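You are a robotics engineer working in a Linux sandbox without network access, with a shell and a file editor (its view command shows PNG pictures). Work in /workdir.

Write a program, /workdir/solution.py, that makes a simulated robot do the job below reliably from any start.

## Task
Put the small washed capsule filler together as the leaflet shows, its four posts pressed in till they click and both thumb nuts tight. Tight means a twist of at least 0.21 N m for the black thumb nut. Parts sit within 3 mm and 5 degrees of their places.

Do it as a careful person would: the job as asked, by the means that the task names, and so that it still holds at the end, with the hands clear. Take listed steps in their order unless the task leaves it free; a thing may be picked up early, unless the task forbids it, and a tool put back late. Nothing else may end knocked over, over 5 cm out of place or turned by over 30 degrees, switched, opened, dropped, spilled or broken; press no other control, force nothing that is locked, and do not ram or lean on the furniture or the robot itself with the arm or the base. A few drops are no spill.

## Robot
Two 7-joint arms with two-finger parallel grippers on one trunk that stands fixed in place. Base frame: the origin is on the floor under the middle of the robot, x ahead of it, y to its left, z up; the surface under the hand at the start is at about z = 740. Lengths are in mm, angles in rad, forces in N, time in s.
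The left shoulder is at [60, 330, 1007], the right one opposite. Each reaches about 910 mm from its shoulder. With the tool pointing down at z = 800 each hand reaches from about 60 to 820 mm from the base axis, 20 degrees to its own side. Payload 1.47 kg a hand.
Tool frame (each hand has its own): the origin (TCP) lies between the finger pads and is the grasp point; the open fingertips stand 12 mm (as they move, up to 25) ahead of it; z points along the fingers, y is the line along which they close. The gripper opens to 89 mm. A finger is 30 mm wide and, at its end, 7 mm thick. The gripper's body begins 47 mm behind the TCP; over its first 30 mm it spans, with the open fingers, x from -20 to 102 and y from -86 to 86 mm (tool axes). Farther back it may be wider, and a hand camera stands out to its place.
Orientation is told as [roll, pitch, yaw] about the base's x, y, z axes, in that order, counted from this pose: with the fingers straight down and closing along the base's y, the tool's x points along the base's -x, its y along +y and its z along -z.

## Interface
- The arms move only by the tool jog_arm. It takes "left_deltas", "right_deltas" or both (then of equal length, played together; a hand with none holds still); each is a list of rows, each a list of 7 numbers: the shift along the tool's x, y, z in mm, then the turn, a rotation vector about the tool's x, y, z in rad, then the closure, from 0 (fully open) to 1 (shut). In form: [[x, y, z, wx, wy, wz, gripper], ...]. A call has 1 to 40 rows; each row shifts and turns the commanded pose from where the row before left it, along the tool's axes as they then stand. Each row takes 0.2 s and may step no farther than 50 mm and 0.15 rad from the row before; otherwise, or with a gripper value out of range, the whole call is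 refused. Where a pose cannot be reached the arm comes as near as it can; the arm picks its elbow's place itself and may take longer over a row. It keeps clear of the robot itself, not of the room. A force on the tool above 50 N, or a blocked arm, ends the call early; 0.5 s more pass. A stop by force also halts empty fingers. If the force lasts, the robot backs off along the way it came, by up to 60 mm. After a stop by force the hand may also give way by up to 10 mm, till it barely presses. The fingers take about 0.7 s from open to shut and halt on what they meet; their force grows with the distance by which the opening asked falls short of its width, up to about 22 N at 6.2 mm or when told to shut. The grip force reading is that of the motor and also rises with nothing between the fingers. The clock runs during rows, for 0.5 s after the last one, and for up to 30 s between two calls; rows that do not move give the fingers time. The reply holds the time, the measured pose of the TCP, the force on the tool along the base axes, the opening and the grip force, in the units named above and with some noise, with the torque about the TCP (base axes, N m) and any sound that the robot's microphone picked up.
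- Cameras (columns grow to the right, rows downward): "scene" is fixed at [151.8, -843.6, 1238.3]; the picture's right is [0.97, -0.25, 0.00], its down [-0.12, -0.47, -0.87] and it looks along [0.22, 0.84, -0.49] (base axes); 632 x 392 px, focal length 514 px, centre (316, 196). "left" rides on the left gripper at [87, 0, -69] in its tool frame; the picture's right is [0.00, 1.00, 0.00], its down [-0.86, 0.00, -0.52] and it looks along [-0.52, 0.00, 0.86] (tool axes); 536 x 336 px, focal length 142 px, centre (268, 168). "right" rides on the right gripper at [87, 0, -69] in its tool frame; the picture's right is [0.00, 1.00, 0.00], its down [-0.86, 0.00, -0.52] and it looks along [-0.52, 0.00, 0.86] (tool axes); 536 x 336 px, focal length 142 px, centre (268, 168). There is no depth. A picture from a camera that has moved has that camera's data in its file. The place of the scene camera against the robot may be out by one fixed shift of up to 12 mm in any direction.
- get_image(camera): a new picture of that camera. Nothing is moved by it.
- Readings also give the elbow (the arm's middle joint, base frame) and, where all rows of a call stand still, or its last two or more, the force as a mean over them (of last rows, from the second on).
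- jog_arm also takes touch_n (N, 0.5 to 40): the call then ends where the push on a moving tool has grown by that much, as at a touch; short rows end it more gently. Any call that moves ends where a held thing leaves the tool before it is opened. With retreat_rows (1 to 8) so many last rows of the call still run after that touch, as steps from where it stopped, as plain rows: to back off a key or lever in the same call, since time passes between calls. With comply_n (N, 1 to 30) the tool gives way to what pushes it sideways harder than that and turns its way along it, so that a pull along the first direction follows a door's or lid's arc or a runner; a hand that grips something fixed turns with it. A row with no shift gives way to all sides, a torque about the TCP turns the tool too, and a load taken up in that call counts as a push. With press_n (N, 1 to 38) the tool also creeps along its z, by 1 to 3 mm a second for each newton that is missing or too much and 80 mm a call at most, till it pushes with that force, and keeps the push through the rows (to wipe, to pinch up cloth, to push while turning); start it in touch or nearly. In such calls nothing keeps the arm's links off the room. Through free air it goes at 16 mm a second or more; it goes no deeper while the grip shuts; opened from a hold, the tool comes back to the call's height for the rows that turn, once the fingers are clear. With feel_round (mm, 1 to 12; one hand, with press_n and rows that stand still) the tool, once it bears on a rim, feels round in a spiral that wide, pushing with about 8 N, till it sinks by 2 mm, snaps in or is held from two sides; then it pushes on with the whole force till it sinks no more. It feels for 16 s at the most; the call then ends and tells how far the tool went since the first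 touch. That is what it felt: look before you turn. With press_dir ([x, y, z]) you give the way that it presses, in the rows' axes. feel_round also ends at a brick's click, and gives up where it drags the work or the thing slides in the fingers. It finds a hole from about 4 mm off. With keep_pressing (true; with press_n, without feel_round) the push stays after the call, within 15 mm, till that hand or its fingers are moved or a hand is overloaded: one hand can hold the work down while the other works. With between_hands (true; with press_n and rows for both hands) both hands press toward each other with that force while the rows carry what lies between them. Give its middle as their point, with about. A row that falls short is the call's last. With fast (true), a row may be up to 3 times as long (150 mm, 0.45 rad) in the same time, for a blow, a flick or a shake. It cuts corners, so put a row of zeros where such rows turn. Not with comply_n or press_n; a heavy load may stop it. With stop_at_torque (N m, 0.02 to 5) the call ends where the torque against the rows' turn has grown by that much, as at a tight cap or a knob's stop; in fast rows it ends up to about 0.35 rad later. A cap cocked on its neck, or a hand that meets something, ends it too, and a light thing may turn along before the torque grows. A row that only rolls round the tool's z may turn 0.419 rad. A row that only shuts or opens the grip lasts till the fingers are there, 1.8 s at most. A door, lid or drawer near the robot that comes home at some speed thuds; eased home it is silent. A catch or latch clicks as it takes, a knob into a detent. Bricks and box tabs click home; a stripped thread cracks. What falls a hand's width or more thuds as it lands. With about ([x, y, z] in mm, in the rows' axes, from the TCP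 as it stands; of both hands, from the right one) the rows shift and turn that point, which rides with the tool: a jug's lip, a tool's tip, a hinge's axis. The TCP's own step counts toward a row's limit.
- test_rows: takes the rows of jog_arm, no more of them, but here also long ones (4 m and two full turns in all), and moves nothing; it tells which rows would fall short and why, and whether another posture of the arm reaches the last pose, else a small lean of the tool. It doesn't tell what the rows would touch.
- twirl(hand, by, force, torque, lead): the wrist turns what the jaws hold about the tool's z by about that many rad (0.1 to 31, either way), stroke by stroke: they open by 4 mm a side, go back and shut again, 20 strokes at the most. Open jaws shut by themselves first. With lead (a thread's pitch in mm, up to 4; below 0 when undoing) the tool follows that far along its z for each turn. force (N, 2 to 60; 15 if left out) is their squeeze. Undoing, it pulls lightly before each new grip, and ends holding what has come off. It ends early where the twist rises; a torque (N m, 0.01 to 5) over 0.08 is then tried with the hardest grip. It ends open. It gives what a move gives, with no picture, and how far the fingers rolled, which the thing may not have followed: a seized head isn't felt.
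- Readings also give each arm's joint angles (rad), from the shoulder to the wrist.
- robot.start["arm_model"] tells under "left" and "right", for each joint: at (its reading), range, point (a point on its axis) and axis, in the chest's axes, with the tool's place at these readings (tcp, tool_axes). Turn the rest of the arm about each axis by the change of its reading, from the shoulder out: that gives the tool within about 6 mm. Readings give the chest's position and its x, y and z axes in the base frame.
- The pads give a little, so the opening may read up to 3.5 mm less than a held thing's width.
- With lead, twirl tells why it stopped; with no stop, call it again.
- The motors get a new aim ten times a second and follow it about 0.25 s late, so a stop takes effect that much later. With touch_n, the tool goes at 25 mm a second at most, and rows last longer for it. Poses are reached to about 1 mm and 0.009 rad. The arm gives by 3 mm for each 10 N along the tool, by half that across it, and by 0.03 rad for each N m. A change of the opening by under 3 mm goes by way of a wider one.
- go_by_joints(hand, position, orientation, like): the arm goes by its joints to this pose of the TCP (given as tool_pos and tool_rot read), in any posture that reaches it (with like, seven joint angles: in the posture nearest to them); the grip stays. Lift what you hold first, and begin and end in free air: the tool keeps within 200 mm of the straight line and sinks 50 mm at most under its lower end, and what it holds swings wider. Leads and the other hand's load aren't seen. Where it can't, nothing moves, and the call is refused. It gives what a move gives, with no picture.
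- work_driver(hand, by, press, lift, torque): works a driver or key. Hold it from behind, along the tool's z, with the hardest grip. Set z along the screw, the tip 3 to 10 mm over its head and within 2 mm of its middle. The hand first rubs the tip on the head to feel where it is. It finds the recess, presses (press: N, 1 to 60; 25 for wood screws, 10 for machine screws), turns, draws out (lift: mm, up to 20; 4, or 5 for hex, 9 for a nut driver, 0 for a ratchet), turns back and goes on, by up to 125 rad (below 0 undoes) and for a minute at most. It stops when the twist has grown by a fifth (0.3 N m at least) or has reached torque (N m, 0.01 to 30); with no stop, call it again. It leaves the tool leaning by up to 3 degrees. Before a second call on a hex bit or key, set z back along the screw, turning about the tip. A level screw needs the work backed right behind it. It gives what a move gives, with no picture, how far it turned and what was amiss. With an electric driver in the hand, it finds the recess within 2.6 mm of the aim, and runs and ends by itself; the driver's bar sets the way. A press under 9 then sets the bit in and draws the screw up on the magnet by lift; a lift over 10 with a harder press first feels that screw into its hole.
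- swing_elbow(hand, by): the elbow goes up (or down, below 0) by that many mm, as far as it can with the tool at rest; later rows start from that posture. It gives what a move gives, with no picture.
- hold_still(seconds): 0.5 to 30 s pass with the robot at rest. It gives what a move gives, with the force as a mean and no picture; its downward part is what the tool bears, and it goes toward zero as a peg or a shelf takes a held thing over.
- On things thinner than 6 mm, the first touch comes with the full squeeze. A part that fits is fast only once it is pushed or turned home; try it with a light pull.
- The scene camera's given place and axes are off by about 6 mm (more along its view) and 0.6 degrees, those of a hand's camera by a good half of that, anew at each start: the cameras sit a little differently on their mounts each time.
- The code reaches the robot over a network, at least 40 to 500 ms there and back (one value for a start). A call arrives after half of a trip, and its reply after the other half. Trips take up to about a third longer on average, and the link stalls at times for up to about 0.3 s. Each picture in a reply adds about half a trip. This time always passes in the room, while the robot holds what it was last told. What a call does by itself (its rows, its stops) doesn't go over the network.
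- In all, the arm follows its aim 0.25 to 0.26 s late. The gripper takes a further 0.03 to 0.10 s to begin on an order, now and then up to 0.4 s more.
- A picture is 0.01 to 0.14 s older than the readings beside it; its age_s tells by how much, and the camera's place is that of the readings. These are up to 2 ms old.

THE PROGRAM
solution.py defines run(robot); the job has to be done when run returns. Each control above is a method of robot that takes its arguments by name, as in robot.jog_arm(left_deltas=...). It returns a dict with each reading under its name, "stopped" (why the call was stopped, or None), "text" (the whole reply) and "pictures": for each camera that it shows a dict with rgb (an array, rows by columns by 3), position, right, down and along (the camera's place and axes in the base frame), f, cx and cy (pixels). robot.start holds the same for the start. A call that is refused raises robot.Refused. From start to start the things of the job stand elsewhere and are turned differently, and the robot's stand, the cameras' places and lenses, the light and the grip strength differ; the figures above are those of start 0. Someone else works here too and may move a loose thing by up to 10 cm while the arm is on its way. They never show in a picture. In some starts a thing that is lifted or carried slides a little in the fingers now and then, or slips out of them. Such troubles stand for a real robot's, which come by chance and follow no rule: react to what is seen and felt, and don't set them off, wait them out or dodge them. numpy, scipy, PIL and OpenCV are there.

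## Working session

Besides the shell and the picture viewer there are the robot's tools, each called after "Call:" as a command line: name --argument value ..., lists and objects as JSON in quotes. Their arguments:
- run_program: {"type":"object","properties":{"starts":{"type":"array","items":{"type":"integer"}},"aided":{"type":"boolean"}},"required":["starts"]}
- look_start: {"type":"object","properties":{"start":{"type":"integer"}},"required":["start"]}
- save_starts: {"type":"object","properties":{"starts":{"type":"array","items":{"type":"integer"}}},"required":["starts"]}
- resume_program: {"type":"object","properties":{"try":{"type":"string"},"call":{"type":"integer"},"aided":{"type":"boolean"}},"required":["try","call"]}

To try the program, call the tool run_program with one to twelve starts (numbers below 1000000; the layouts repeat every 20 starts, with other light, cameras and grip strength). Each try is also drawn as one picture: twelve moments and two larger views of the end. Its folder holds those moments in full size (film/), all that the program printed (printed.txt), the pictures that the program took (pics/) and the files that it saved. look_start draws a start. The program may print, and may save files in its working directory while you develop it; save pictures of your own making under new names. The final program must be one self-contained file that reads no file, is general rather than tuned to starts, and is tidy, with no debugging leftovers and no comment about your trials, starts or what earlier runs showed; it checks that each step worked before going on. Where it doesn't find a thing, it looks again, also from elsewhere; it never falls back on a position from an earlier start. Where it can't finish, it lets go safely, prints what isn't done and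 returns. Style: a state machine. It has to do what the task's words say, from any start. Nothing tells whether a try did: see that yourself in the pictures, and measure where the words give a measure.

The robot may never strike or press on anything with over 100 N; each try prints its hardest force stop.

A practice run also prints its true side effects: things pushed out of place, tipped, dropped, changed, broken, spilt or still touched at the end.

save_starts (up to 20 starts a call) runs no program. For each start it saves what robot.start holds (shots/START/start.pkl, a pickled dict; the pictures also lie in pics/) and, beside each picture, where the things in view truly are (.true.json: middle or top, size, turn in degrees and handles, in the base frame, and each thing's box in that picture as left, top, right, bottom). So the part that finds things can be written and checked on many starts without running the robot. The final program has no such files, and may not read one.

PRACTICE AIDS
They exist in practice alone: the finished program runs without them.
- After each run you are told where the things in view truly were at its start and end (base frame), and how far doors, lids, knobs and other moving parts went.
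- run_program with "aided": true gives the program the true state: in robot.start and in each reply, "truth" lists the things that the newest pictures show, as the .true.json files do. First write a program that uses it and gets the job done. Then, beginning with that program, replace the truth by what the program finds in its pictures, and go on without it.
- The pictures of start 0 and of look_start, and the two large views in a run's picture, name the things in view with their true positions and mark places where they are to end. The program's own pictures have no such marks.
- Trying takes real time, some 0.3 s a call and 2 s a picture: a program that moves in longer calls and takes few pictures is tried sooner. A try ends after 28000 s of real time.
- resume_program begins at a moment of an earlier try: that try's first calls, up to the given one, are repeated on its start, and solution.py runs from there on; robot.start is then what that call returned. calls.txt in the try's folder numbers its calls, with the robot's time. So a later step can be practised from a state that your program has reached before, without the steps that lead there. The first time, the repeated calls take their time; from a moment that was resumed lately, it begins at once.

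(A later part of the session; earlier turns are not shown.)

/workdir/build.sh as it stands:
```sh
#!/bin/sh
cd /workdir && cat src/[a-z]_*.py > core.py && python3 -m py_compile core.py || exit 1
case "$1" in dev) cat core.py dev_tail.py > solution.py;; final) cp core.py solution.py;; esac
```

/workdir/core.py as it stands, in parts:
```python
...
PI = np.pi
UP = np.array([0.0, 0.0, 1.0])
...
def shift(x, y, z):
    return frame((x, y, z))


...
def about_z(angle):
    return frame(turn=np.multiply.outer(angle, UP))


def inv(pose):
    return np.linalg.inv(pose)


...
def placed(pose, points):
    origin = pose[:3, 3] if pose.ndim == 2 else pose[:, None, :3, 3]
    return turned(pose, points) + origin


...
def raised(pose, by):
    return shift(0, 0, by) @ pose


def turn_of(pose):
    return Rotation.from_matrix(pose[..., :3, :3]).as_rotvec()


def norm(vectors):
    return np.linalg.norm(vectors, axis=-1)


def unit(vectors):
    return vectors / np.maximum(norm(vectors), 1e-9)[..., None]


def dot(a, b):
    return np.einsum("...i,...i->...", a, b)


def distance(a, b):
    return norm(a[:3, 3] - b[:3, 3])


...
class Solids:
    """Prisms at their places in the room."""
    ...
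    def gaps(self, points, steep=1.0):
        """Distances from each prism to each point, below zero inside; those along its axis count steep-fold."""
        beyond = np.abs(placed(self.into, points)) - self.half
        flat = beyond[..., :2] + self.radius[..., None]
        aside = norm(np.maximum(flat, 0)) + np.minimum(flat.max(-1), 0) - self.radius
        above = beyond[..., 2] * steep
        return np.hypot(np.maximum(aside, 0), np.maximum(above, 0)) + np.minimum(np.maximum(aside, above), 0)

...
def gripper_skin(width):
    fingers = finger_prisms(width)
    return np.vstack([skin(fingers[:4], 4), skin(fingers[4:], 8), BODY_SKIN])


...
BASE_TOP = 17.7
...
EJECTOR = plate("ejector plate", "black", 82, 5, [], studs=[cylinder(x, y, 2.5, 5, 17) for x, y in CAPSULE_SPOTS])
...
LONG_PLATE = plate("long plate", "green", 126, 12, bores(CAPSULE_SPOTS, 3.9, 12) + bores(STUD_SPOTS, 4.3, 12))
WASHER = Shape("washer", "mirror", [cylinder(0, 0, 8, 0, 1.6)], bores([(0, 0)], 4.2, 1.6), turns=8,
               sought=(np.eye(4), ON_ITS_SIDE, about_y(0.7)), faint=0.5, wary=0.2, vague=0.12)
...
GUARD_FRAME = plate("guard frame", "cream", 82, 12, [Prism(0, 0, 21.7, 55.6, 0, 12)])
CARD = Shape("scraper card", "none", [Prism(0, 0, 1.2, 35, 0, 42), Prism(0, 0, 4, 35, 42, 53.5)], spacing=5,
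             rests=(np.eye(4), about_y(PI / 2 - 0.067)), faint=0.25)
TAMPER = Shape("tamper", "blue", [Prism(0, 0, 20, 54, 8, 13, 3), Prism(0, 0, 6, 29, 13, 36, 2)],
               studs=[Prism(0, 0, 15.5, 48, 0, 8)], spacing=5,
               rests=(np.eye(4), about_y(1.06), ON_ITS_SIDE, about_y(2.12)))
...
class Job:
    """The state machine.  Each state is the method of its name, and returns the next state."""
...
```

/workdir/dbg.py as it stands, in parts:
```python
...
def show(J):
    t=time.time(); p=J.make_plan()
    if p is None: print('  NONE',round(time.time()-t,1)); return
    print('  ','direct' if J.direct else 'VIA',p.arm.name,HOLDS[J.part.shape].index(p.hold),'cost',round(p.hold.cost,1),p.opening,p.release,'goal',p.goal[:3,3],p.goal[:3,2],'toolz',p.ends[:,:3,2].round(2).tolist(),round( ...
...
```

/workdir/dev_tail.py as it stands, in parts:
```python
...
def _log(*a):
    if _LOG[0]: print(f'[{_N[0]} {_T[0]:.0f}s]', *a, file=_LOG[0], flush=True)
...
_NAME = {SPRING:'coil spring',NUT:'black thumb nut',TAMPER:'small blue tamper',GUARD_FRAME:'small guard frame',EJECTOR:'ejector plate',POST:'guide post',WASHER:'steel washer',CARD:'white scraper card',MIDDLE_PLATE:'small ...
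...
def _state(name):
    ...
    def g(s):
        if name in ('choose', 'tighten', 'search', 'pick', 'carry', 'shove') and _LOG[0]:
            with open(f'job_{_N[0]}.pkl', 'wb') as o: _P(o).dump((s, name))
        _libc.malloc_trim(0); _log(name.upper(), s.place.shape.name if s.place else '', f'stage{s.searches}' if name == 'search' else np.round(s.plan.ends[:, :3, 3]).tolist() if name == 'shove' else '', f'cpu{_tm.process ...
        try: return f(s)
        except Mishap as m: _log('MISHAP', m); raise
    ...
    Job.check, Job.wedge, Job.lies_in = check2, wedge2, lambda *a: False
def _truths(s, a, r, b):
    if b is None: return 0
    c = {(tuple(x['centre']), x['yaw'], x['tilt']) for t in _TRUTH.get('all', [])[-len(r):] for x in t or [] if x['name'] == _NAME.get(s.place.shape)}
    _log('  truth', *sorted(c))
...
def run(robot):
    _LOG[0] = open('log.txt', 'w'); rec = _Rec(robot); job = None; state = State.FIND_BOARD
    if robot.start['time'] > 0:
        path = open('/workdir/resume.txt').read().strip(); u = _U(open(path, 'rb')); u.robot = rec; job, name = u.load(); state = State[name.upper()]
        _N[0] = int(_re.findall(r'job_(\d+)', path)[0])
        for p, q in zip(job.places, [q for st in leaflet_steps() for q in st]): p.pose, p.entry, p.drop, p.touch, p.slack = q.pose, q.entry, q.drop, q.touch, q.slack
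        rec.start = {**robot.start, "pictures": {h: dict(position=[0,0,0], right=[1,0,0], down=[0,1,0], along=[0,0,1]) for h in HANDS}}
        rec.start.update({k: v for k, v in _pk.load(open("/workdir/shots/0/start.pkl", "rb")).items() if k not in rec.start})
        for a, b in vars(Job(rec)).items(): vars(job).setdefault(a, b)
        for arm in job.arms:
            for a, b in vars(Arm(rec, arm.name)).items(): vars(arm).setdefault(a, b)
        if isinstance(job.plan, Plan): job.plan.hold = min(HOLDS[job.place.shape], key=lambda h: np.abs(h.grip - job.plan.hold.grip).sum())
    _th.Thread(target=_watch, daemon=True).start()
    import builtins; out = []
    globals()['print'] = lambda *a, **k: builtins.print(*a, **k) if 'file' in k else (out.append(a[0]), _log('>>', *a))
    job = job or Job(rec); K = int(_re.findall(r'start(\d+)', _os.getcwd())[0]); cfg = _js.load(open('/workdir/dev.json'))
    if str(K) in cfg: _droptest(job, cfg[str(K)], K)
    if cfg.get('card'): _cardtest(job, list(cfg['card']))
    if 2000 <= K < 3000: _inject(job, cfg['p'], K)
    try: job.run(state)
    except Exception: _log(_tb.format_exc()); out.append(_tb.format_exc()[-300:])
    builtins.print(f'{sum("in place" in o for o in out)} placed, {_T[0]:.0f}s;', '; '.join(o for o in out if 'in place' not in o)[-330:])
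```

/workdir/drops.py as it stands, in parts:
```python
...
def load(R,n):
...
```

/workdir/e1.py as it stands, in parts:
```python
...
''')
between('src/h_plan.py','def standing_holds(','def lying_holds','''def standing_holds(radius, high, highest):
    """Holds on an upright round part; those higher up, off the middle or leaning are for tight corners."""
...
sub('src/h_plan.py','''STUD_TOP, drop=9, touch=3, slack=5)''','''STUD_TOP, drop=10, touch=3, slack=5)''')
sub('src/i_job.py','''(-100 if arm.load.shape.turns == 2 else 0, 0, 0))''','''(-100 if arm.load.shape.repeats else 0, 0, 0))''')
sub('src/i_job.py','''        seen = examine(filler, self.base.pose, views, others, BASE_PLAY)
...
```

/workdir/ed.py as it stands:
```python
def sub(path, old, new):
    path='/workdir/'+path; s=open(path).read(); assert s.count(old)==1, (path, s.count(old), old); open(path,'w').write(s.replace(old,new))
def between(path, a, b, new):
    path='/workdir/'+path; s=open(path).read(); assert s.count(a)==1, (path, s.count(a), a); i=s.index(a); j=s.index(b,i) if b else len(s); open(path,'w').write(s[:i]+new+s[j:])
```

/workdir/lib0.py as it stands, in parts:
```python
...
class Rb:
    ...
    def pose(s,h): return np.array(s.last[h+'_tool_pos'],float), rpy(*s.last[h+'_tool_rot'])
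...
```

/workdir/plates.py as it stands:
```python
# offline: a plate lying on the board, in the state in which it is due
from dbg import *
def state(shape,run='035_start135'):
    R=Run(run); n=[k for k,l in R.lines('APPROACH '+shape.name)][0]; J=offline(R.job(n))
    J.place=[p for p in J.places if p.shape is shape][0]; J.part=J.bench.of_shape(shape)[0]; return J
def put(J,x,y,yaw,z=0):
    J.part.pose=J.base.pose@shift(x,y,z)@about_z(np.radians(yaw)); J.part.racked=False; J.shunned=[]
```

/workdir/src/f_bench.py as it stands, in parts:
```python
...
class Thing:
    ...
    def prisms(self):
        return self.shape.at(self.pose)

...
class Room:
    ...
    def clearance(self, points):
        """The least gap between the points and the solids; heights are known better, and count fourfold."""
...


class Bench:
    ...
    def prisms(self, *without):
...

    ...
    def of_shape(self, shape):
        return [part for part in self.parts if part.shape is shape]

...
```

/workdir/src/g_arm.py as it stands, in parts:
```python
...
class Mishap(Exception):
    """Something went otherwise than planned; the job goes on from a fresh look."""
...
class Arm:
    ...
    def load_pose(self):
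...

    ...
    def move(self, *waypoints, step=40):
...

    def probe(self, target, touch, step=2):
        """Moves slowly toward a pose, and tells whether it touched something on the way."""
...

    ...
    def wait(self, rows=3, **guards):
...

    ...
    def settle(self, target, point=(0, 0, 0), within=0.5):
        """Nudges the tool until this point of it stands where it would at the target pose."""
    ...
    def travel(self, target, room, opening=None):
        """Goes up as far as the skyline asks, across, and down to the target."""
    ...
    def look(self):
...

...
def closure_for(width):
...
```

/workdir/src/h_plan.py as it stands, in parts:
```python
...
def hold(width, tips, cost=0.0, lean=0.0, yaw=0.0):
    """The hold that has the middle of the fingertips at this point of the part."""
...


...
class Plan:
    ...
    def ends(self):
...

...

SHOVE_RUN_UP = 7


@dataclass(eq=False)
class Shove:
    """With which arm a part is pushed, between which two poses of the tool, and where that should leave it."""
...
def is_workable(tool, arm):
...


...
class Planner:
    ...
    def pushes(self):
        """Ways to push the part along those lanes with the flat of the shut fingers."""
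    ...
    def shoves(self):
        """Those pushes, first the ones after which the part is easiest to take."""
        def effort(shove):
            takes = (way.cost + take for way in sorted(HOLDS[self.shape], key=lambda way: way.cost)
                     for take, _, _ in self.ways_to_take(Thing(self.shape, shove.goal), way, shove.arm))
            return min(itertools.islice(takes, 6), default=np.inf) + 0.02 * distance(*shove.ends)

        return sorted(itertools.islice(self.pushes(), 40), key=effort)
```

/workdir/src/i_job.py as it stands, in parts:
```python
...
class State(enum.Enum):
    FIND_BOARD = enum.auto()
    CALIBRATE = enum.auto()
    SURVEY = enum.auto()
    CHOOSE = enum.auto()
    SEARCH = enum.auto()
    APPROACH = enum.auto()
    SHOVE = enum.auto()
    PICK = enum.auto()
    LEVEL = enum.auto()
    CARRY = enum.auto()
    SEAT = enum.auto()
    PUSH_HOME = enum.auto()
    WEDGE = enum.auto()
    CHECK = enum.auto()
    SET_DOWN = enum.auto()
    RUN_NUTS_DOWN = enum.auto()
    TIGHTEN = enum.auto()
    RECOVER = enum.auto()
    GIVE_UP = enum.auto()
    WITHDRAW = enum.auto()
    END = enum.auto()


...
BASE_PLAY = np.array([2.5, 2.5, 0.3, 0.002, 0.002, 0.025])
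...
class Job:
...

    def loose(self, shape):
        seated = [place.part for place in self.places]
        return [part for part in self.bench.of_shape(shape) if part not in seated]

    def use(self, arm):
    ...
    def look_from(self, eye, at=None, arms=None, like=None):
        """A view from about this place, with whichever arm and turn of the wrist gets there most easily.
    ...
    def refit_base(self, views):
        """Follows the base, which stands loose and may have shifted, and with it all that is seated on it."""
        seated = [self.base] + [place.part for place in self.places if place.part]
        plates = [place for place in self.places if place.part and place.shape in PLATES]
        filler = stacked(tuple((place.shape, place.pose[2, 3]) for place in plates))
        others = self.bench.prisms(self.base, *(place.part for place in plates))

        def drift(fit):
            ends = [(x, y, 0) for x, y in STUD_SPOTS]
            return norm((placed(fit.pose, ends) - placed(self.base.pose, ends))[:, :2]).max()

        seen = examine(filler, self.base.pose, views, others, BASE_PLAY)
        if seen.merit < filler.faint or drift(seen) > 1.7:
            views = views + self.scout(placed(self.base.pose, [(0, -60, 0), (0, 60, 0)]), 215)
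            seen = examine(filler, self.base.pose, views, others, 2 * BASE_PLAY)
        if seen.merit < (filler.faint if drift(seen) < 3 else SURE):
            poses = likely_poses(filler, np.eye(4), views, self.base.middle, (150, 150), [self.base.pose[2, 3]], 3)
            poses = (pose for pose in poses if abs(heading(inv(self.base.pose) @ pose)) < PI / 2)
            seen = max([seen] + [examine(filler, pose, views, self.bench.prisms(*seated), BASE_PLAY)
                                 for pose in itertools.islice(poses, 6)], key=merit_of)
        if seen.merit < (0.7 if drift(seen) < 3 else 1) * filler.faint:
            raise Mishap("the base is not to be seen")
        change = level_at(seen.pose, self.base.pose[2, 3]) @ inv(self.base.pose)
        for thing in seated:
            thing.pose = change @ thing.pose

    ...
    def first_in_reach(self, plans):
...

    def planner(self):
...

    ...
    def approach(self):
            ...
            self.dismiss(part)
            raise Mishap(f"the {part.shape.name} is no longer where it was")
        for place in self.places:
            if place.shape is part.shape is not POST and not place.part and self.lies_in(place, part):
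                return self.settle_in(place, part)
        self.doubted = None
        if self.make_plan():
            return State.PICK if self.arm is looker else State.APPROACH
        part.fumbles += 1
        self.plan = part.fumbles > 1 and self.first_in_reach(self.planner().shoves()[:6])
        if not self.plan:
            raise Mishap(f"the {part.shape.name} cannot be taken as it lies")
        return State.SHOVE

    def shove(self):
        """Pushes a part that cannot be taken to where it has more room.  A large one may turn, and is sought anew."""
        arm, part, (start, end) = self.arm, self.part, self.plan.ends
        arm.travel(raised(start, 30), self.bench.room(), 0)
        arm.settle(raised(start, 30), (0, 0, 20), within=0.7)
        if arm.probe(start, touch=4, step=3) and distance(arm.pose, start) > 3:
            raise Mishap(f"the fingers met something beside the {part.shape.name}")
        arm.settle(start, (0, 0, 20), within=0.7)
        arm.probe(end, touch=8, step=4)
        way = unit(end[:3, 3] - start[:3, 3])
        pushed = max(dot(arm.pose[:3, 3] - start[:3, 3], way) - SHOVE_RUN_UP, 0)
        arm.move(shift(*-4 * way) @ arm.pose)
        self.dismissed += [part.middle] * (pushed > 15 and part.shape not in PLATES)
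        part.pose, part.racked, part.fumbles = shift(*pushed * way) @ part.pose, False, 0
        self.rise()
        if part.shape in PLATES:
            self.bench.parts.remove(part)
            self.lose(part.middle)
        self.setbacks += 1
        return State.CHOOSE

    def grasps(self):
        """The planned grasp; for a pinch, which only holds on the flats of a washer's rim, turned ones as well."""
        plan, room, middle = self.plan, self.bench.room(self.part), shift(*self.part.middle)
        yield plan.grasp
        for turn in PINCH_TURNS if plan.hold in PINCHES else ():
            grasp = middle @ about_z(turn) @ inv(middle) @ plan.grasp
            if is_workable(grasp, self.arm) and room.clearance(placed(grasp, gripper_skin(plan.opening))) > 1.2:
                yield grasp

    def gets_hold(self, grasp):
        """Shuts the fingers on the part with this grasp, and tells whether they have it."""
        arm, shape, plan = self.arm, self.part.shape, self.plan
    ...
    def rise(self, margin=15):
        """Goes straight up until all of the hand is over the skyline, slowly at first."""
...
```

```bash
cd /workdir && sed -n 1,140p src/f_bench.py; cat ed.py; cat t6.py | head -40
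```

```text
# ---------------------------------------------------------------- what is known of the bench

@dataclass(eq=False)
class Thing:
    """A thing at its pose.  Merit tells how well the pictures bore that pose out; fumbles counts failed grasps."""
    shape: Shape
    pose: np.ndarray
    merit: float = 0.0
    racked: bool = False
    fumbles: int = 0

    @property
    def middle(self):
        return placed(self.pose, self.shape.middle)

    @property
    def prisms(self):
        return self.shape.at(self.pose)

    @property
    def is_clear(self):
        return self.merit > 1.3 * (self.shape.faint + self.shape.wary)

    def is_about_at(self, other):
        points = self.shape.bulk
        return other.shape is self.shape and norm(placed(self.pose, points) - placed(other.pose, points)).max() < 4


def merit_of(thing):
    return thing.merit


# How far a pose may be off, in x, y, z and in the turns about them.
RACK_PLAY = np.array([1.5, 1.5, 0.7, 0.004, 0.004, 0.02])
LEVEL = np.array([3, 3, 0.7, 0.004, 0.004, 0.2])
LEANING = np.array([4, 4, 4, 0.2, 0.2, 0.08])
TOPPLED = np.array([4, 4, 4, 0.5, 0.5, 0.3])


def appraised(shape, pose, views, others):
    return Thing(shape, pose, sum(evidence(shape, pose, views, others)))


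def examine(shape, pose, views, others, spread, axes=np.eye(4)):
    """The thing as the views show it, near this pose."""
    views = sorted(views, key=lambda view: norm(view.eye - pose[:3, 3]))[:5]
    rough = max((appraised(shape, trial, views, others)
                 for trial in (pose, home_in(shape, pose, views, others, spread, axes))), key=merit_of)
    for _ in range(2 if shape.repeats else 0):
        # Glare spoils a plate's colour, so mainly its edges decide between poses a row of holes apart.
        trials = [rough.pose] + [rough.pose @ step for step in shape.repeats]
        best = max(trials, key=lambda trial: np.dot(evidence(shape, trial, views, others), (1, 0.3)))
        rough = appraised(shape, best, views, others)
    if shape is SPRING and tilt(rough.pose) > 0.3:
        return rough
    pose = sharpen(shape, rough.pose, views, others, np.minimum(spread, (2, 2, 2, 0.1, 0.1, 0.1)), axes)
    fine = appraised(shape, pose, views, others)
    return fine if fine.merit > rough.merit - 0.05 else rough


def tipping(shape, pose):
    """The rotation vector that brings a pose into the shape's nearest attitude of rest."""
    ups = turned(pose, [(rest @ symmetry)[2, :3] for rest in shape.rests for symmetry in shape.symmetries()])
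    up = ups[np.argmax(ups[:, 2])]
    return np.arccos(min(up[2], 1)) * unit(np.cross(up, UP))


def squared_up(thing):
    """A round thing's pose, spun about its axis so that its x is horizontal-ahead or, when it lies, uppermost.

    A washer's rim has eight flats that do not show in the pictures: after each fumble they are guessed anew."""
    if thing.shape.turns <= 2:
        return thing.pose
    wanted = (UP if 0.3 < tilt(thing.pose) < PI - 0.3 else np.array([1.0, 0, 0])) @ thing.pose[:3, :3]
    return thing.pose @ about_z(np.arctan2(wanted[1], wanted[0]) + 0.24 * thing.fumbles * (thing.shape is WASHER))


class Room:
    """What a hand has to keep clear of: as solids, and as a skyline that is widened all round."""
    CELL, HALF = 4.0, 700.0

    def __init__(self, things, table):
        self.solids = Solids([item for thing in things for item in thing.prisms] + [(TABLE, table)])
        self.corner = table[:2, 3] - self.HALF
        points = np.vstack([placed(thing.pose, thing.shape.skin) for thing in things])
        tops = np.full((int(2 * self.HALF / self.CELL),) * 2, table[2, 3] + BOARD_TOP + SPRING.height, np.float32)
        np.maximum.at(tops, self.cells(points), points[:, 2])
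        self.tops = cv2.dilate(tops, cv2.getStructuringElement(cv2.MORPH_ELLIPSE, (9, 9)))

    def cells(self, points):
        cells = np.clip((points[..., :2] - self.corner) / self.CELL, 0, 2 * self.HALF / self.CELL - 1).astype(int)
        return cells[..., 0], cells[..., 1]

    def overlap(self, points):
        """How far each point lies under the skyline."""
        return self.tops[self.cells(points)] - points[..., 2]

    def over(self, pose, cloud, margin):
        """The pose, raised if need be so that these points of it are this far over the skyline."""
        return raised(pose, max(0, self.overlap(placed(pose, cloud)).max() + margin))

    def clearance(self, points):
        """The least gap between the points and the solids; heights are known better, and count fourfold."""
        return self.solids.gaps(points[self.overlap(points) > -8], steep=4).min(initial=8.0)


class Bench:
    """The table with the drying board, the leaflet and all parts whose places are known."""

    def __init__(self, board_pose):
        self.board = Thing(BOARD, board_pose)
        self.leaflet = Thing(LEAFLET, board_pose @ PROPPED)
        self.parts = [Thing(shape, board_pose @ pose) for shape, pose in RACKED]

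    @property
    def board_top(self):
        return self.board.pose[2, 3] + BOARD_TOP

    @property
    def ground(self):
        return [self.board.pose[2, 3], self.board_top]

    def prisms(self, *without):
        things = [thing for thing in [self.board, self.leaflet] + self.parts if thing not in without]
        return [item for thing in things for item in thing.prisms] + [(TABLE, self.board.pose)]

    def room(self, *without):
        things = [thing for thing in [self.board, self.leaflet] + self.parts if thing not in without]
        return Room(things, self.board.pose)

    def floors(self, centre, half):
        """The heights of the broad level surfaces around a spot."""
        axes = [np.linspace(middle - reach, middle + reach, 25) for middle, reach in zip(centre, half)]
        spots = np.stack(np.meshgrid(*axes, [0]), -1).reshape(-1, 3)
        levels, counts = np.unique(np.round(Solids(self.prisms(self.leaflet)).heights(spots)), return_counts=True)
        floors = []
        for level in levels[np.argsort(-counts)][:np.sum(counts >= 6)]:
            if all(abs(level - floor) > 3 for floor in floors):
                floors.append(level)
        return floors
def sub(path, old, new):
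    path='/workdir/'+path; s=open(path).read(); assert s.count(old)==1, (path, s.count(old), old); open(path,'w').write(s.replace(old,new))
def between(path, a, b, new):
    path='/workdir/'+path; s=open(path).read(); assert s.count(a)==1, (path, s.count(a), a); i=s.index(a); j=s.index(b,i) if b else len(s); open(path,'w').write(s[:i]+new+s[j:])
from rec import *
import time
class Rb:
    Refused=Exception
    def test_rows(s,**k): return {'every row is in reach':1}
def offline(J):
    for a in J.arms: a.robot=Rb()
    J.use=lambda arm:arm
    return J
if __name__=='__main__':
  R=Run('015_start4'); J=offline(R.job(261))
  J.place=[p for p in J.steps[2] if not p.part][0]
  for part in J.loose(SPRING):
    J.part=part; t=time.time(); J.make_plan(); p=J.plan
    print(part.middle,J.direct,p.arm.name,HOLDS[SPRING].index(p.hold),p.opening,p.release,p.goal[:3,3],p.goal[:3,2],p.grasp[:3,3],round(time.time()-t,1))
    if not J.direct:
        J.bench.parts.remove(part); part.pose=p.goal; J.bench.parts.append(part); t=time.time(); J.make_plan(); p=J.plan
        print('  then',J.direct,p.arm.name,HOLDS[SPRING].index(p.hold),p.opening,p.release,p.goal[:3,3],p.ends[:,:3,2],p.ends[:,:3,0],round(time.time()-t,1))
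```

```bash
cd /workdir && sed -n 140,280p src/f_bench.py; cat src/b_solids.py | sed -n 60,152p
```

```text
        return floors

    def of_shape(self, shape):
        return [part for part in self.parts if part.shape is shape]

    def take_stock(self, views):
        """Fits the board and the leaflet, and notes which parts are in their racks."""
        pose = home_in(KIT, self.board.pose, views, [], (5, 5, 0.01, 0.001, 0.001, 0.02))
        pose = sharpen(KIT, pose, views, [], RACK_PLAY * (1, 1, 0.02, 0.1, 0.1, 1))
        self.board.pose = level_at(pose, self.board.pose[2, 3])
        self.parts = [Thing(shape, self.board.pose @ pose, racked=True) for shape, pose in RACKED]
        others = self.prisms(self.leaflet)
        pose = home_in(LEAFLET, self.leaflet.pose, views, others, (30, 35, 0.5, 0.003, 0.003, 0.14), crowd=1200)
        self.leaflet.pose = sharpen(LEAFLET, pose, views, others, np.array((5, 5, 0.5, 0.003, 0.01, 0.03)))
        for part in list(self.parts):
            if not self.in_its_rack(part, views):
                self.parts.remove(part)

    def in_its_rack(self, part, views):
        seen = examine(part.shape, part.pose, views, self.prisms(part), RACK_PLAY)
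        part.merit = seen.merit
        return seen.merit > 0.8 * part.shape.faint and norm(seen.middle - part.middle) < 3

    def rested(self, shape, pose):
        """The pose tipped into the nearest attitude of rest, and set on the highest thing that is under its middle."""
        pose = nudged(pose, shape, np.append(np.zeros(3), tipping(shape, pose)), np.eye(4))
        middle, lowest = placed(pose, shape.middle), placed(pose, shape.skin)[:, 2].min()
        floors = Solids(self.prisms(self.leaflet)).near(middle, shape.size + 30).heights(placed(pose, shape.bulk))
        floors = floors[floors < middle[2] + 2]
        return raised(pose, floors.max() - lowest) if len(floors) else pose

    def unsunk(self, thing):
        """The thing, raised out of what bears it if its fit has put it a little too low."""
        points = placed(thing.pose, thing.shape.skin)
        depths = Solids(self.prisms(self.leaflet)).near(thing.middle, thing.shape.size).heights(points) - points[:, 2]
        return replace(thing, pose=raised(thing.pose, depths[depths < 2.5].max(initial=0)))

    def confirm(self, part, views):
        """Fits a part afresh to close views, in whichever way it lies; strikes it off if they do not show it.

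        Bright steel and the thin card hardly show in their racks: there the fingers have to tell."""
        if part.racked and (self.in_its_rack(part, views) or part.shape.faint <= 0.5):
            return True
        self.parts.remove(part)
        part.racked = False
        seen = self.closely(part, views) if views else None
        if seen is None or seen.merit < part.shape.faint + part.shape.wary:
            return False
        part.pose, part.merit = seen.pose, seen.merit
        self.parts.append(part)
        return True

    def closely(self, part, views):
        """How a part lies that is about at its pose: at rest, unless it fits clearly better leaning on something."""
        shape, others = part.shape, self.prisms()

        def fit(pose, spread):
            return examine(shape, pose, views, others, spread)

        @functools.lru_cache(maxsize=None)
        def score(thing):
            unseen = max(min(3, len(views) - 1) - len(sights_of(shape, thing.pose, views, others)), 0)
            return thing.merit + shape.crisp * snugness(shape, thing.pose, views, others) - 0.4 * unseen

        fits = [fit(part.pose, LEVEL if shape.size < 30 else LEANING)]
        if shape not in PLATES:
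            floors = self.floors(part.middle, (shape.size, shape.size))
            fits += self.search(shape, views, part.middle, (shape.size + 12,) * 2, floors, 1)
        likeliest = max(fits, key=score)
        level = self.unsunk(fit(self.rested(shape, likeliest.pose), LEVEL))
        if level.merit < 1.1 or shape.crisp:
            fits.append(fit(likeliest.pose, TOPPLED))
        if shape.size < 20 and shape.crisp and max(score(seen) - seen.merit for seen in fits) < 0.5 * shape.crisp:
            fits += [fit(shift(*likeliest.middle) @ about_z(yaw) @ about_y(lean) @ shift(*-shape.middle), TOPPLED / 2)
                     for lean in (0.5, 1.1) for yaw in np.arange(6) * PI / 3]
        ahead = [seen for seen in map(self.unsunk, fits)
                 if score(seen) > score(level) + (shape.vague if self.could_lie(seen) else 0.3 + 0.1 * shape.crisp)]
        best = max([level] + ahead, key=score)
        if shape is POST and tilt(best.pose) > 0.5:
            # Only the edges at its ends tell which way round a fallen post lies.
            both = [best, fit(best.pose @ shift(0, 0, shape.height) @ FLIP, LEVEL)]
            best = max(both, key=lambda seen: score(seen) - evidence(shape, seen.pose, views, others)[1])
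        return replace(best, merit=(best.merit + score(best) - 0.3 * shape.crisp) / 2)

    def is_borne(self, thing, roughly):
        """Whether the thing's middle is over what it touches, and it is either at rest or leans on something."""
        outside = placed(thing.pose, thing.shape.skin)
        gaps = Solids(self.prisms()).near(thing.middle, thing.shape.size + 5).gaps(outside).min(0, initial=9)
        ways = about_z(PI / 6 * np.arange(12))[:, :3, 0]
        over = ((outside[gaps < 3 + 3 * roughly] - thing.middle) @ ways.T).max(0, initial=-99).min()
        leans = np.any((gaps < 2.5 + 3 * roughly) & (outside[:, 2] - outside[:, 2].min() > gaps + 1))
        return over > -4 - 0.6 * roughly * thing.shape.size and (leans or norm(tipping(thing.shape, thing.pose)) < 0.06)

    def could_lie(self, thing, roughly=False):
        """Whether the thing is borne by the table or what is on it, with nothing else in its place or on top."""
        shape, middle = thing.shape, thing.middle
        near = Solids(self.prisms()).near(middle, shape.size + 5)
        buried = near.heights([middle])[0] > placed(thing.pose, shape.skin)[:, 2].max() + 4
        within = near.gaps(placed(thing.pose, shape.bulk)).min(0, initial=0) < -1
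        sunk = within.mean() > (0.3 if roughly else 0.12 if shape.size > 30 else 0.06)
        taken = any(norm(part.middle - middle) < 0.6 * min(shape.size, part.shape.size) + 3
                    for part in self.parts if part.shape.size < 2 * shape.size)
        fallen = placed(inv(self.board.pose), middle)[0] < TABLE_EDGE
        return not (buried or sunk or taken or fallen) and self.is_borne(thing, roughly)

    def search(self, shape, views, centre, half, floors, count, dismissed=(), enough=np.inf):
        """Up to so many things that look like the shape and are not known yet, the likeliest first.

        The less usual attitudes are not tried once enough things have shown clearly."""
        found, others, large = [], self.prisms(), shape.size > 30
        for k, rest in enumerate(shape.sought or shape.rests):
            poses = (pose for pose in likely_poses(shape, rest, views, centre, half, floors)
                     if self.could_lie(Thing(shape, pose), roughly=large))
            for pose in itertools.islice(poses, 2 * count + 2 if k < 2 else 3):
                level = examine(shape, pose, views, others, LEVEL)
                found.append(level)
                if large and level.merit > 0.4 * shape.faint:
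                    found.append(self.unsunk(examine(shape, level.pose, views, others, LEANING)))
            found = self.distinct(found, dismissed)
            if not shape.sought and sum(thing.is_clear for thing in found) >= enough:
                break
        return found[:count]

    def distinct(self, things, dismissed):
        """The likeliest of these things at each spot, where it could lie and has not been dismissed."""
        kept = []
        for thing in sorted(things, key=merit_of, reverse=True):
            fresh = all(norm(thing.middle - other.middle) > thing.shape.size for other in kept) \
                and all(norm(thing.middle - spot) > np.clip(0.3 * thing.shape.size, 5, 13) for spot in dismissed)
            if fresh and self.could_lie(thing):
                kept.append(thing)
        return kept


        if self.is_round:
            points[:, :2] *= np.minimum(1, self.radius / np.maximum(norm(points[:, :2]), 1e-9))[:, None]
        return points + (self.x, self.y, (self.low + self.high) / 2), outside


def spaced(half, spacing):
    count = int(max(1, round(2 * half / spacing)))
    return (np.arange(count) + 0.5) * 2 * half / count - half


def cylinder(x, y, radius, low, high):
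    return Prism(x, y, radius, radius, low, high, radius)


def skin(prisms, spacing):
    return np.vstack([points[outside] for points, outside in (prism.grid(spacing) for prism in prisms)])


class Solids:
    """Prisms at their places in the room."""

    def __init__(self, items):
        self.items = list(items)
        prisms = [prism for prism, _ in self.items]
        middles = [pose @ shift(p.x, p.y, (p.low + p.high) / 2) for p, pose in self.items]
        self.into = inv(np.array(middles).reshape(-1, 4, 4))
        self.half = np.array([(p.half_x, p.half_y, (p.high - p.low) / 2) for p in prisms]).reshape(-1, 1, 3)
        self.radius = np.array([p.radius for p in prisms]).reshape(-1, 1)
        self.round = np.array([p.is_round for p in prisms], bool).reshape(-1, 1)

    def gaps(self, points, steep=1.0):
        """Distances from each prism to each point, below zero inside; those along its axis count steep-fold."""
        beyond = np.abs(placed(self.into, points)) - self.half
        flat = beyond[..., :2] + self.radius[..., None]
        aside = norm(np.maximum(flat, 0)) + np.minimum(flat.max(-1), 0) - self.radius
        above = beyond[..., 2] * steep
        return np.hypot(np.maximum(aside, 0), np.maximum(above, 0)) + np.minimum(np.maximum(aside, above), 0)

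    def near(self, point, reach):
        return Solids(itertools.compress(self.items, self.gaps([point])[:, 0] < reach))

    def first_hits(self, origins, ends, shrink=0.0):
        """At which share of its length each line first meets a prism; infinite where it meets none."""
        start = placed(self.into, np.atleast_2d(origins))
        way = placed(self.into, ends) - start + 1e-9
        half = self.half - shrink
        one, other = (-half - start) / way, (half - start) / way
        enter, leave = np.minimum(one, other).max(-1), np.maximum(one, other).min(-1)
        a, b = dot(way[..., :2], way[..., :2]), dot(start[..., :2], way[..., :2])
        square = b * b - a * (dot(start[..., :2], start[..., :2]) - half[..., 0] ** 2)
        root = np.sqrt(np.maximum(square, 0))
        enter = np.where(self.round, np.maximum(enter, (-b - root) / a), enter)
        leave = np.where(self.round, np.minimum(leave, (-b + root) / a), leave)
        return np.where((enter < leave) & (enter > 0), enter, np.inf).min(0, initial=np.inf)

    def hide(self, eye, points):
        return self.first_hits(eye, points, shrink=0.3) < 1

    def heights(self, points):
        """The height of the uppermost surface at each point's x and y."""
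        sky = np.asarray(points, float) * (1, 1, 0) + (0, 0, 2000)
        return 2000 - 2000 * np.minimum(self.first_hits(sky, sky * (1, 1, 0)), 1)


# ---------------------------------------------------------------- the gripper

OPEN = 89.0


def tip_depth(width):
    """How far the fingertips stand ahead of the TCP at this opening."""
    return np.sqrt(55 ** 2 - (35.5 - (OPEN - width) / 2) ** 2) - 30


def finger_prisms(width):
    tip, knuckle = tip_depth(width), 59 + 0.12 * width
    steps = [(0, 7, 0, 10), (0, 13, 10, 40), (0, 25, 36, 52), (6, 38, 48, knuckle), (18, 52 - width / 11, knuckle, 90)]
    return [Prism(0, side * (width + inner + outer) / 2, 15, (outer - inner) / 2, tip - far, tip - close)
            for inner, outer, close, far in steps for side in (-1, 1)]


PALM = [Prism(0, 0, 30, 54, -70, -47), Prism(0, 0, 37, 54, -130, -70), Prism(-44, 0, 14, 18, -122, -80)]
CAMERA_BOX = [Prism(93.5, 0, 18.5, 14, -105, -65), Prism(60, 0, 25, 8, -130, -92)]
WRIST = [cylinder(0, 0, 62, -260, -130)]
BODY_SKIN = np.vstack([skin(PALM + CAMERA_BOX, 9), skin(WRIST, 25)])


@functools.lru_cache(maxsize=64)
def gripper_skin(width):
    fingers = finger_prisms(width)
    return np.vstack([skin(fingers[:4], 4), skin(fingers[4:], 8), BODY_SKIN])
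```

```bash
cd /workdir && cat > a_.py <<'EOF'
from ed import *
sub('src/h_plan.py','SHOVE_RUN_UP = 7\n','SHOVE_RUN_UP = 7\nBASE_SHOVE = 18\n')
sub('src/h_plan.py','''        return sorted(itertools.islice(self.pushes(), 40), key=effort)
''','''        return sorted(itertools.islice(self.pushes(), 40), key=effort)

    def base_shoves(self, base):
        """Ways to push the base back by the block of its slot, if the part lies close before it and nothing behind."""
        def edge(*xs):
            return placed(base.pose, [(x, y, 5) for x in xs for y in range(-130, 131, 5)])

        if Solids(self.part.prisms).gaps(edge(-58)).min() > 16 or self.room.clearance(edge(46, 52, 58)) < 2:
            return
        room = self.bench.room()
        for (yaw, reach), arm in itertools.product(((PI / 2, 7), (-PI / 2, 7), (0, 15), (PI, 15)), self.arms):
            start, near, end = (base.pose @ hold(0, (x - 53 - reach, 0, BASE_TOP + 2.5), yaw=yaw).grip
                                for x in (-SHOVE_RUN_UP, -2, BASE_SHOVE))
            if is_workable(start, arm) and is_workable(end, arm) \\
                    and all(room.clearance(placed(tool, gripper_skin(0))) > 1.2 for tool in (start, near)):
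                yield Shove(arm, np.array([start, end]), base.pose @ shift(BASE_SHOVE, 0, 0))
''')
sub('src/i_job.py','    SHOVE = enum.auto()\n','    MAKE_ROOM = enum.auto()\n    SHOVE = enum.auto()\n')
sub('src/i_job.py','''    def loose(self, shape):
        seated = [place.part for place in self.places]
        return [part for part in self.bench.of_shape(shape) if part not in seated]
''','''    @property
    def seated(self):
        return [self.base] + [place.part for place in self.places if place.part]

    def loose(self, shape):
        return [part for part in self.bench.of_shape(shape) if part not in self.seated]
''')
sub('src/i_job.py','''        seated = [self.base] + [place.part for place in self.places if place.part]
        plates =''','''        plates =''')
sub('src/i_job.py','self.bench.prisms(*seated), BASE_PLAY)','self.bench.prisms(*self.seated), BASE_PLAY)')
sub('src/i_job.py','        for thing in seated:\n','        for thing in self.seated:\n')
between('src/i_job.py','''        part.fumbles += 1
        self.plan = part.fumbles > 1''','''        self.dismissed += [part.middle] * (pushed''','''        part.fumbles += 1
        if part.fumbles > 1:
            self.plan = self.first_in_reach(self.planner().base_shoves(self.base))
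            if self.plan:
                return State.MAKE_ROOM
            self.plan = self.first_in_reach(self.planner().shoves()[:6])
            if self.plan:
                return State.SHOVE
        raise Mishap(f"the {part.shape.name} cannot be taken as it lies")

    def push(self, force):
        """Makes the planned push with at most this force, and returns the way that it took the thing it met."""
        arm, (start, end) = self.arm, self.plan.ends
        arm.travel(raised(start, 30), self.bench.room(), 0)
        arm.settle(raised(start, 30), (0, 0, 20), within=0.7)
        if arm.probe(start, touch=4, step=3) and distance(arm.pose, start) > 3:
            raise Mishap(f"the fingers met something near the {self.part.shape.name}")
        arm.settle(start, (0, 0, 20), within=0.7)
        arm.probe(end, touch=force, step=4)
        way = unit(end[:3, 3] - start[:3, 3])
        pushed = max(dot(arm.pose[:3, 3] - start[:3, 3], way) - SHOVE_RUN_UP, 0)
        arm.move(shift(*-4 * way) @ arm.pose)
        return pushed * way

    def make_room(self):
        """Pushes the base, with all that is seated on it, a little back from a part that lies too close before it."""
        way = self.push(15)
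        for thing in self.seated:
            thing.pose = shift(*way) @ thing.pose
        self.rise()
        self.setbacks += 1
        self.refit_base(self.look_from(self.base.middle + 170 * UP))
        return State.CHOOSE

    def shove(self):
        """Pushes a part that cannot be taken to where it has more room.  A large one may turn, and is sought anew."""
        part, way = self.part, self.push(8)
''')
sub('src/i_job.py','[part.middle] * (pushed > 15 and','[part.middle] * (norm(way) > 15 and')
sub('src/i_job.py','shift(*pushed * way) @ part.pose, False, 0','shift(*way) @ part.pose, False, 0')
EOF
python3 a_.py && ./build.sh dev && awk 'length>120{print FILENAME":"FNR}' src/*.py; sed -n '/def shove/,/def grasps/p' src/i_job.py
cat > b_.py <<'EOF'
from plates import *
J=state(LONG_PLATE); b0=J.base.pose.copy(); s0=[t.pose.copy() for t in J.seated]
for c in [(-96,-22,2),(-92,0,0),(-94,30,-2),(-100,0,1),(-105,10,3),(-110,-40,8)]:
    for t,p in zip(J.seated,s0): t.pose=p.copy()
    put(J,*c); print(c); p=show(J)
    if p: continue
    sh=list(J.planner().base_shoves(J.base)); print('  base shoves',len(sh),[ (s.arm.name,s.ends[:,:3,3].round().tolist()) for s in sh[:2]])
    if sh:
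        for t in J.seated: t.pose=shift(*18*b0[:3,0])@t.pose
        show(J); print('  again',len(list(J.planner().base_shoves(J.base))))
for shape in (CARD,TAMPER,GUARD_FRAME,EJECTOR):
    J=state(shape); print(shape.name); show(J)
    w=18*J.base.pose[:3,0]
    for t in J.seated: t.pose=shift(*w)@t.pose
    show(J)
EOF
OMP_NUM_THREADS=1 python3 b_.py
```

```text
    def shove(self):
        """Pushes a part that cannot be taken to where it has more room.  A large one may turn, and is sought anew."""
        part, way = self.part, self.push(8)
        self.dismissed += [part.middle] * (norm(way) > 15 and part.shape not in PLATES)
        part.pose, part.racked, part.fumbles = shift(*way) @ part.pose, False, 0
        self.rise()
        if part.shape in PLATES:
            self.bench.parts.remove(part)
            self.lose(part.middle)
        self.setbacks += 1
        return State.CHOOSE

    def grasps(self):
(-96, -22, 2)
  NONE 18.6
  base shoves 8 [('left', [[379.0, 10.0, 796.0], [404.0, 11.0, 796.0]]), ('right', [[379.0, 10.0, 796.0], [404.0, 11.0, 796.0]])]
   direct left 10 cost 2.0 72 66 goal [463.53  10.71 794.7 ] [0. 0. 1.] toolz [[-0.0, 0.0, -1.0], [-0.0, 0.0, -1.0]] 0.3
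  again 0
(-92, 0, 0)
  NONE 18.5
  base shoves 8 [('left', [[379.0, 10.0, 796.0], [404.0, 11.0, 796.0]]), ('right', [[379.0, 10.0, 796.0], [404.0, 11.0, 796.0]])]
   direct left 10 cost 2.0 66 66 goal [463.53  10.71 794.7 ] [0. 0. 1.] toolz [[-0.0, 0.0, -1.0], [-0.0, 0.0, -1.0]] 0.4
  again 0
(-94, 30, -2)
  NONE 20.1
  base shoves 8 [('left', [[379.0, 10.0, 796.0], [404.0, 11.0, 796.0]]), ('right', [[379.0, 10.0, 796.0], [404.0, 11.0, 796.0]])]
   direct left 10 cost 2.0 66 66 goal [463.53  10.71 794.7 ] [0. 0. 1.] toolz [[-0.0, -0.0, -1.0], [0.0, -0.0, -1.0]] 0.3
  again 0
(-100, 0, 1)
  NONE 18.0
  base shoves 8 [('left', [[379.0, 10.0, 796.0], [404.0, 11.0, 796.0]]), ('right', [[379.0, 10.0, 796.0], [404.0, 11.0, 796.0]])]
   direct left 10 cost 2.0 72 66 goal [463.53  10.71 794.7 ] [0. 0. 1.] toolz [[-0.0, 0.0, -1.0], [-0.0, 0.0, -1.0]] 0.3
  again 0
(-105, 10, 3)
   direct left 14 cost 3.8 63.4 66 goal [445.53  10.66 794.7 ] [0. 0. 1.] toolz [[-0.0, 0.0, -1.0], [-0.0, 0.0, -1.0]] 0.7
(-110, -40, 8)
   direct left 12 cost 2.9 66 66 goal [445.53  10.66 794.7 ] [0. 0. 1.] toolz [[-0.0, 0.0, -1.0], [-0.0, 0.0, -1.0]] 0.4
scraper card
   direct left 0 cost 0 84 78 goal [395.65   8.74 769.7 ] [0. 0. 1.] toolz [[0.0, 0.0, -1.0], [0.0, -0.0, -1.0]] 0.2
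   direct left 0 cost 0 84 78 goal [413.64   8.15 769.7 ] [0. 0. 1.] toolz [[0.0, 0.0, -1.0], [0.0, -0.0, -1.0]] 0.2
tamper
   direct right 1 cost 0.6 26 20 goal [442.46   7.63 816.7 ] [0. 0. 1.] toolz [[0.04, 0.43, -0.9], [-0.0, -0.0, -1.0]] 0.1
   direct right 1 cost 0.6 26 20 goal [460.45   7.08 816.7 ] [0. 0. 1.] toolz [[0.04, 0.43, -0.9], [-0.0, -0.0, -1.0]] 0.1
guard frame
   direct left 0 cost 0.0 72 66 goal [442.77   7.65 834.3 ] [0. 0. 1.] toolz [[-0.0, 0.0, -1.0], [0.0, 0.0, -1.0]] 0.1
   direct left 0 cost 0.0 72 66 goal [460.76   7.17 834.3 ] [0. 0. 1.] toolz [[-0.0, 0.0, -1.0], [0.0, 0.0, -1.0]] 0.1
ejector plate
   direct left 0 cost 0.0 72 63.0 goal [445.21  10.23 779.3 ] [0. 0. 1.] toolz [[-0.0, 0.0, -1.0], [-0.0, 0.0, -1.0]] 0.1
   direct left 0 cost 0.0 72 63.0 goal [463.21  10.25 779.3 ] [0. 0. 1.] toolz [[-0.0, 0.0, -1.0], [-0.0, 0.0, -1.0]] 0.1
```

```bash
cd /workdir && cat > a_.py <<'EOF'
from ed import *
sub('dev_tail.py','def _truths(s, a, r, b):','''def _until(job, name, dropat):
    choose, carry, level = Job.choose, Job.carry, Job.level
    def choose2(s):
        r = choose(s)
        return State.WITHDRAW if s.place and s.place.shape.name == name else r
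    def carry2(s):
        arm = s.arm
        if dropat and arm.load.shape.name.startswith(dropat[0][0]):
            _, x, y, z, yaw = dropat.pop(0); shape = arm.load.shape
            p = s.base.pose @ shift(x, y, z) @ about_z(np.radians(yaw)); p = min((p, p @ about_z(PI)), key=lambda q: norm(turn_of(inv(q) @ arm.load_pose)))
            t = p @ inv(arm.load.pose); arm.travel(raised(t, 40), s.bench.room()); arm.settle(raised(t, 20)); arm.probe(t, touch=3)
            arm.closure = closure_for(arm.width + 8); arm.wait(4); _log('DROP', shape.name, arm.load_pose[:3, 3])
            arm.load, load = None, arm.load; arm.move(raised(arm.pose, 25)); arm.load = load; arm.closure = 1.0; arm.wait(3); raise Mishap('not dropped')
        return carry(s)
    def tl(s):
        s.arm.look(); c = [x for x in _TRUTH.get('t') or [] if x['name'] == _NAME[WASHER]]; m = s.arm.load_pose[:3, 3]
        c = [x for x in c if norm(m - x['centre']) < 15]
        return (c[0]['tilt'], np.round(placed(inv(s.arm.pose), np.array(c[0]['centre'], float)) - placed(s.arm.load.pose, WASHER.middle), 1).tolist()) if c else None
    def level2(s):
        a = tl(s); r = level(s); b = tl(s); print(f'L{a and a[0]}>{b and b[0]}'); _log('LEVELTEST', a, b); return r
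    Job.choose, Job.carry, Job.level = choose2, carry2, level2
def _truths(s, a, r, b):''')
sub('dev_tail.py',"    if cfg.get('card'):","    if cfg.get('until'): _until(job, cfg['until'], cfg.get('drop' + str(K), []))\n    if cfg.get('card'):")
sub('dev_tail.py',"if name in ('choose', 'tighten', 'search', 'pick', 'carry', 'shove')","if name in ('choose', 'tighten', 'search', 'pick', 'carry', 'shove', 'level', 'make_room')")
EOF
python3 a_.py && ./build.sh dev && echo '{"p":0.25,"until":"thumb nut","drop161":[["long",-96,-22,16,2]],"drop163":[["long",-97,15,18,-1]],"drop167":[["long",-95,0,16,0]]}' > dev.json
```

```text
(no output)
```

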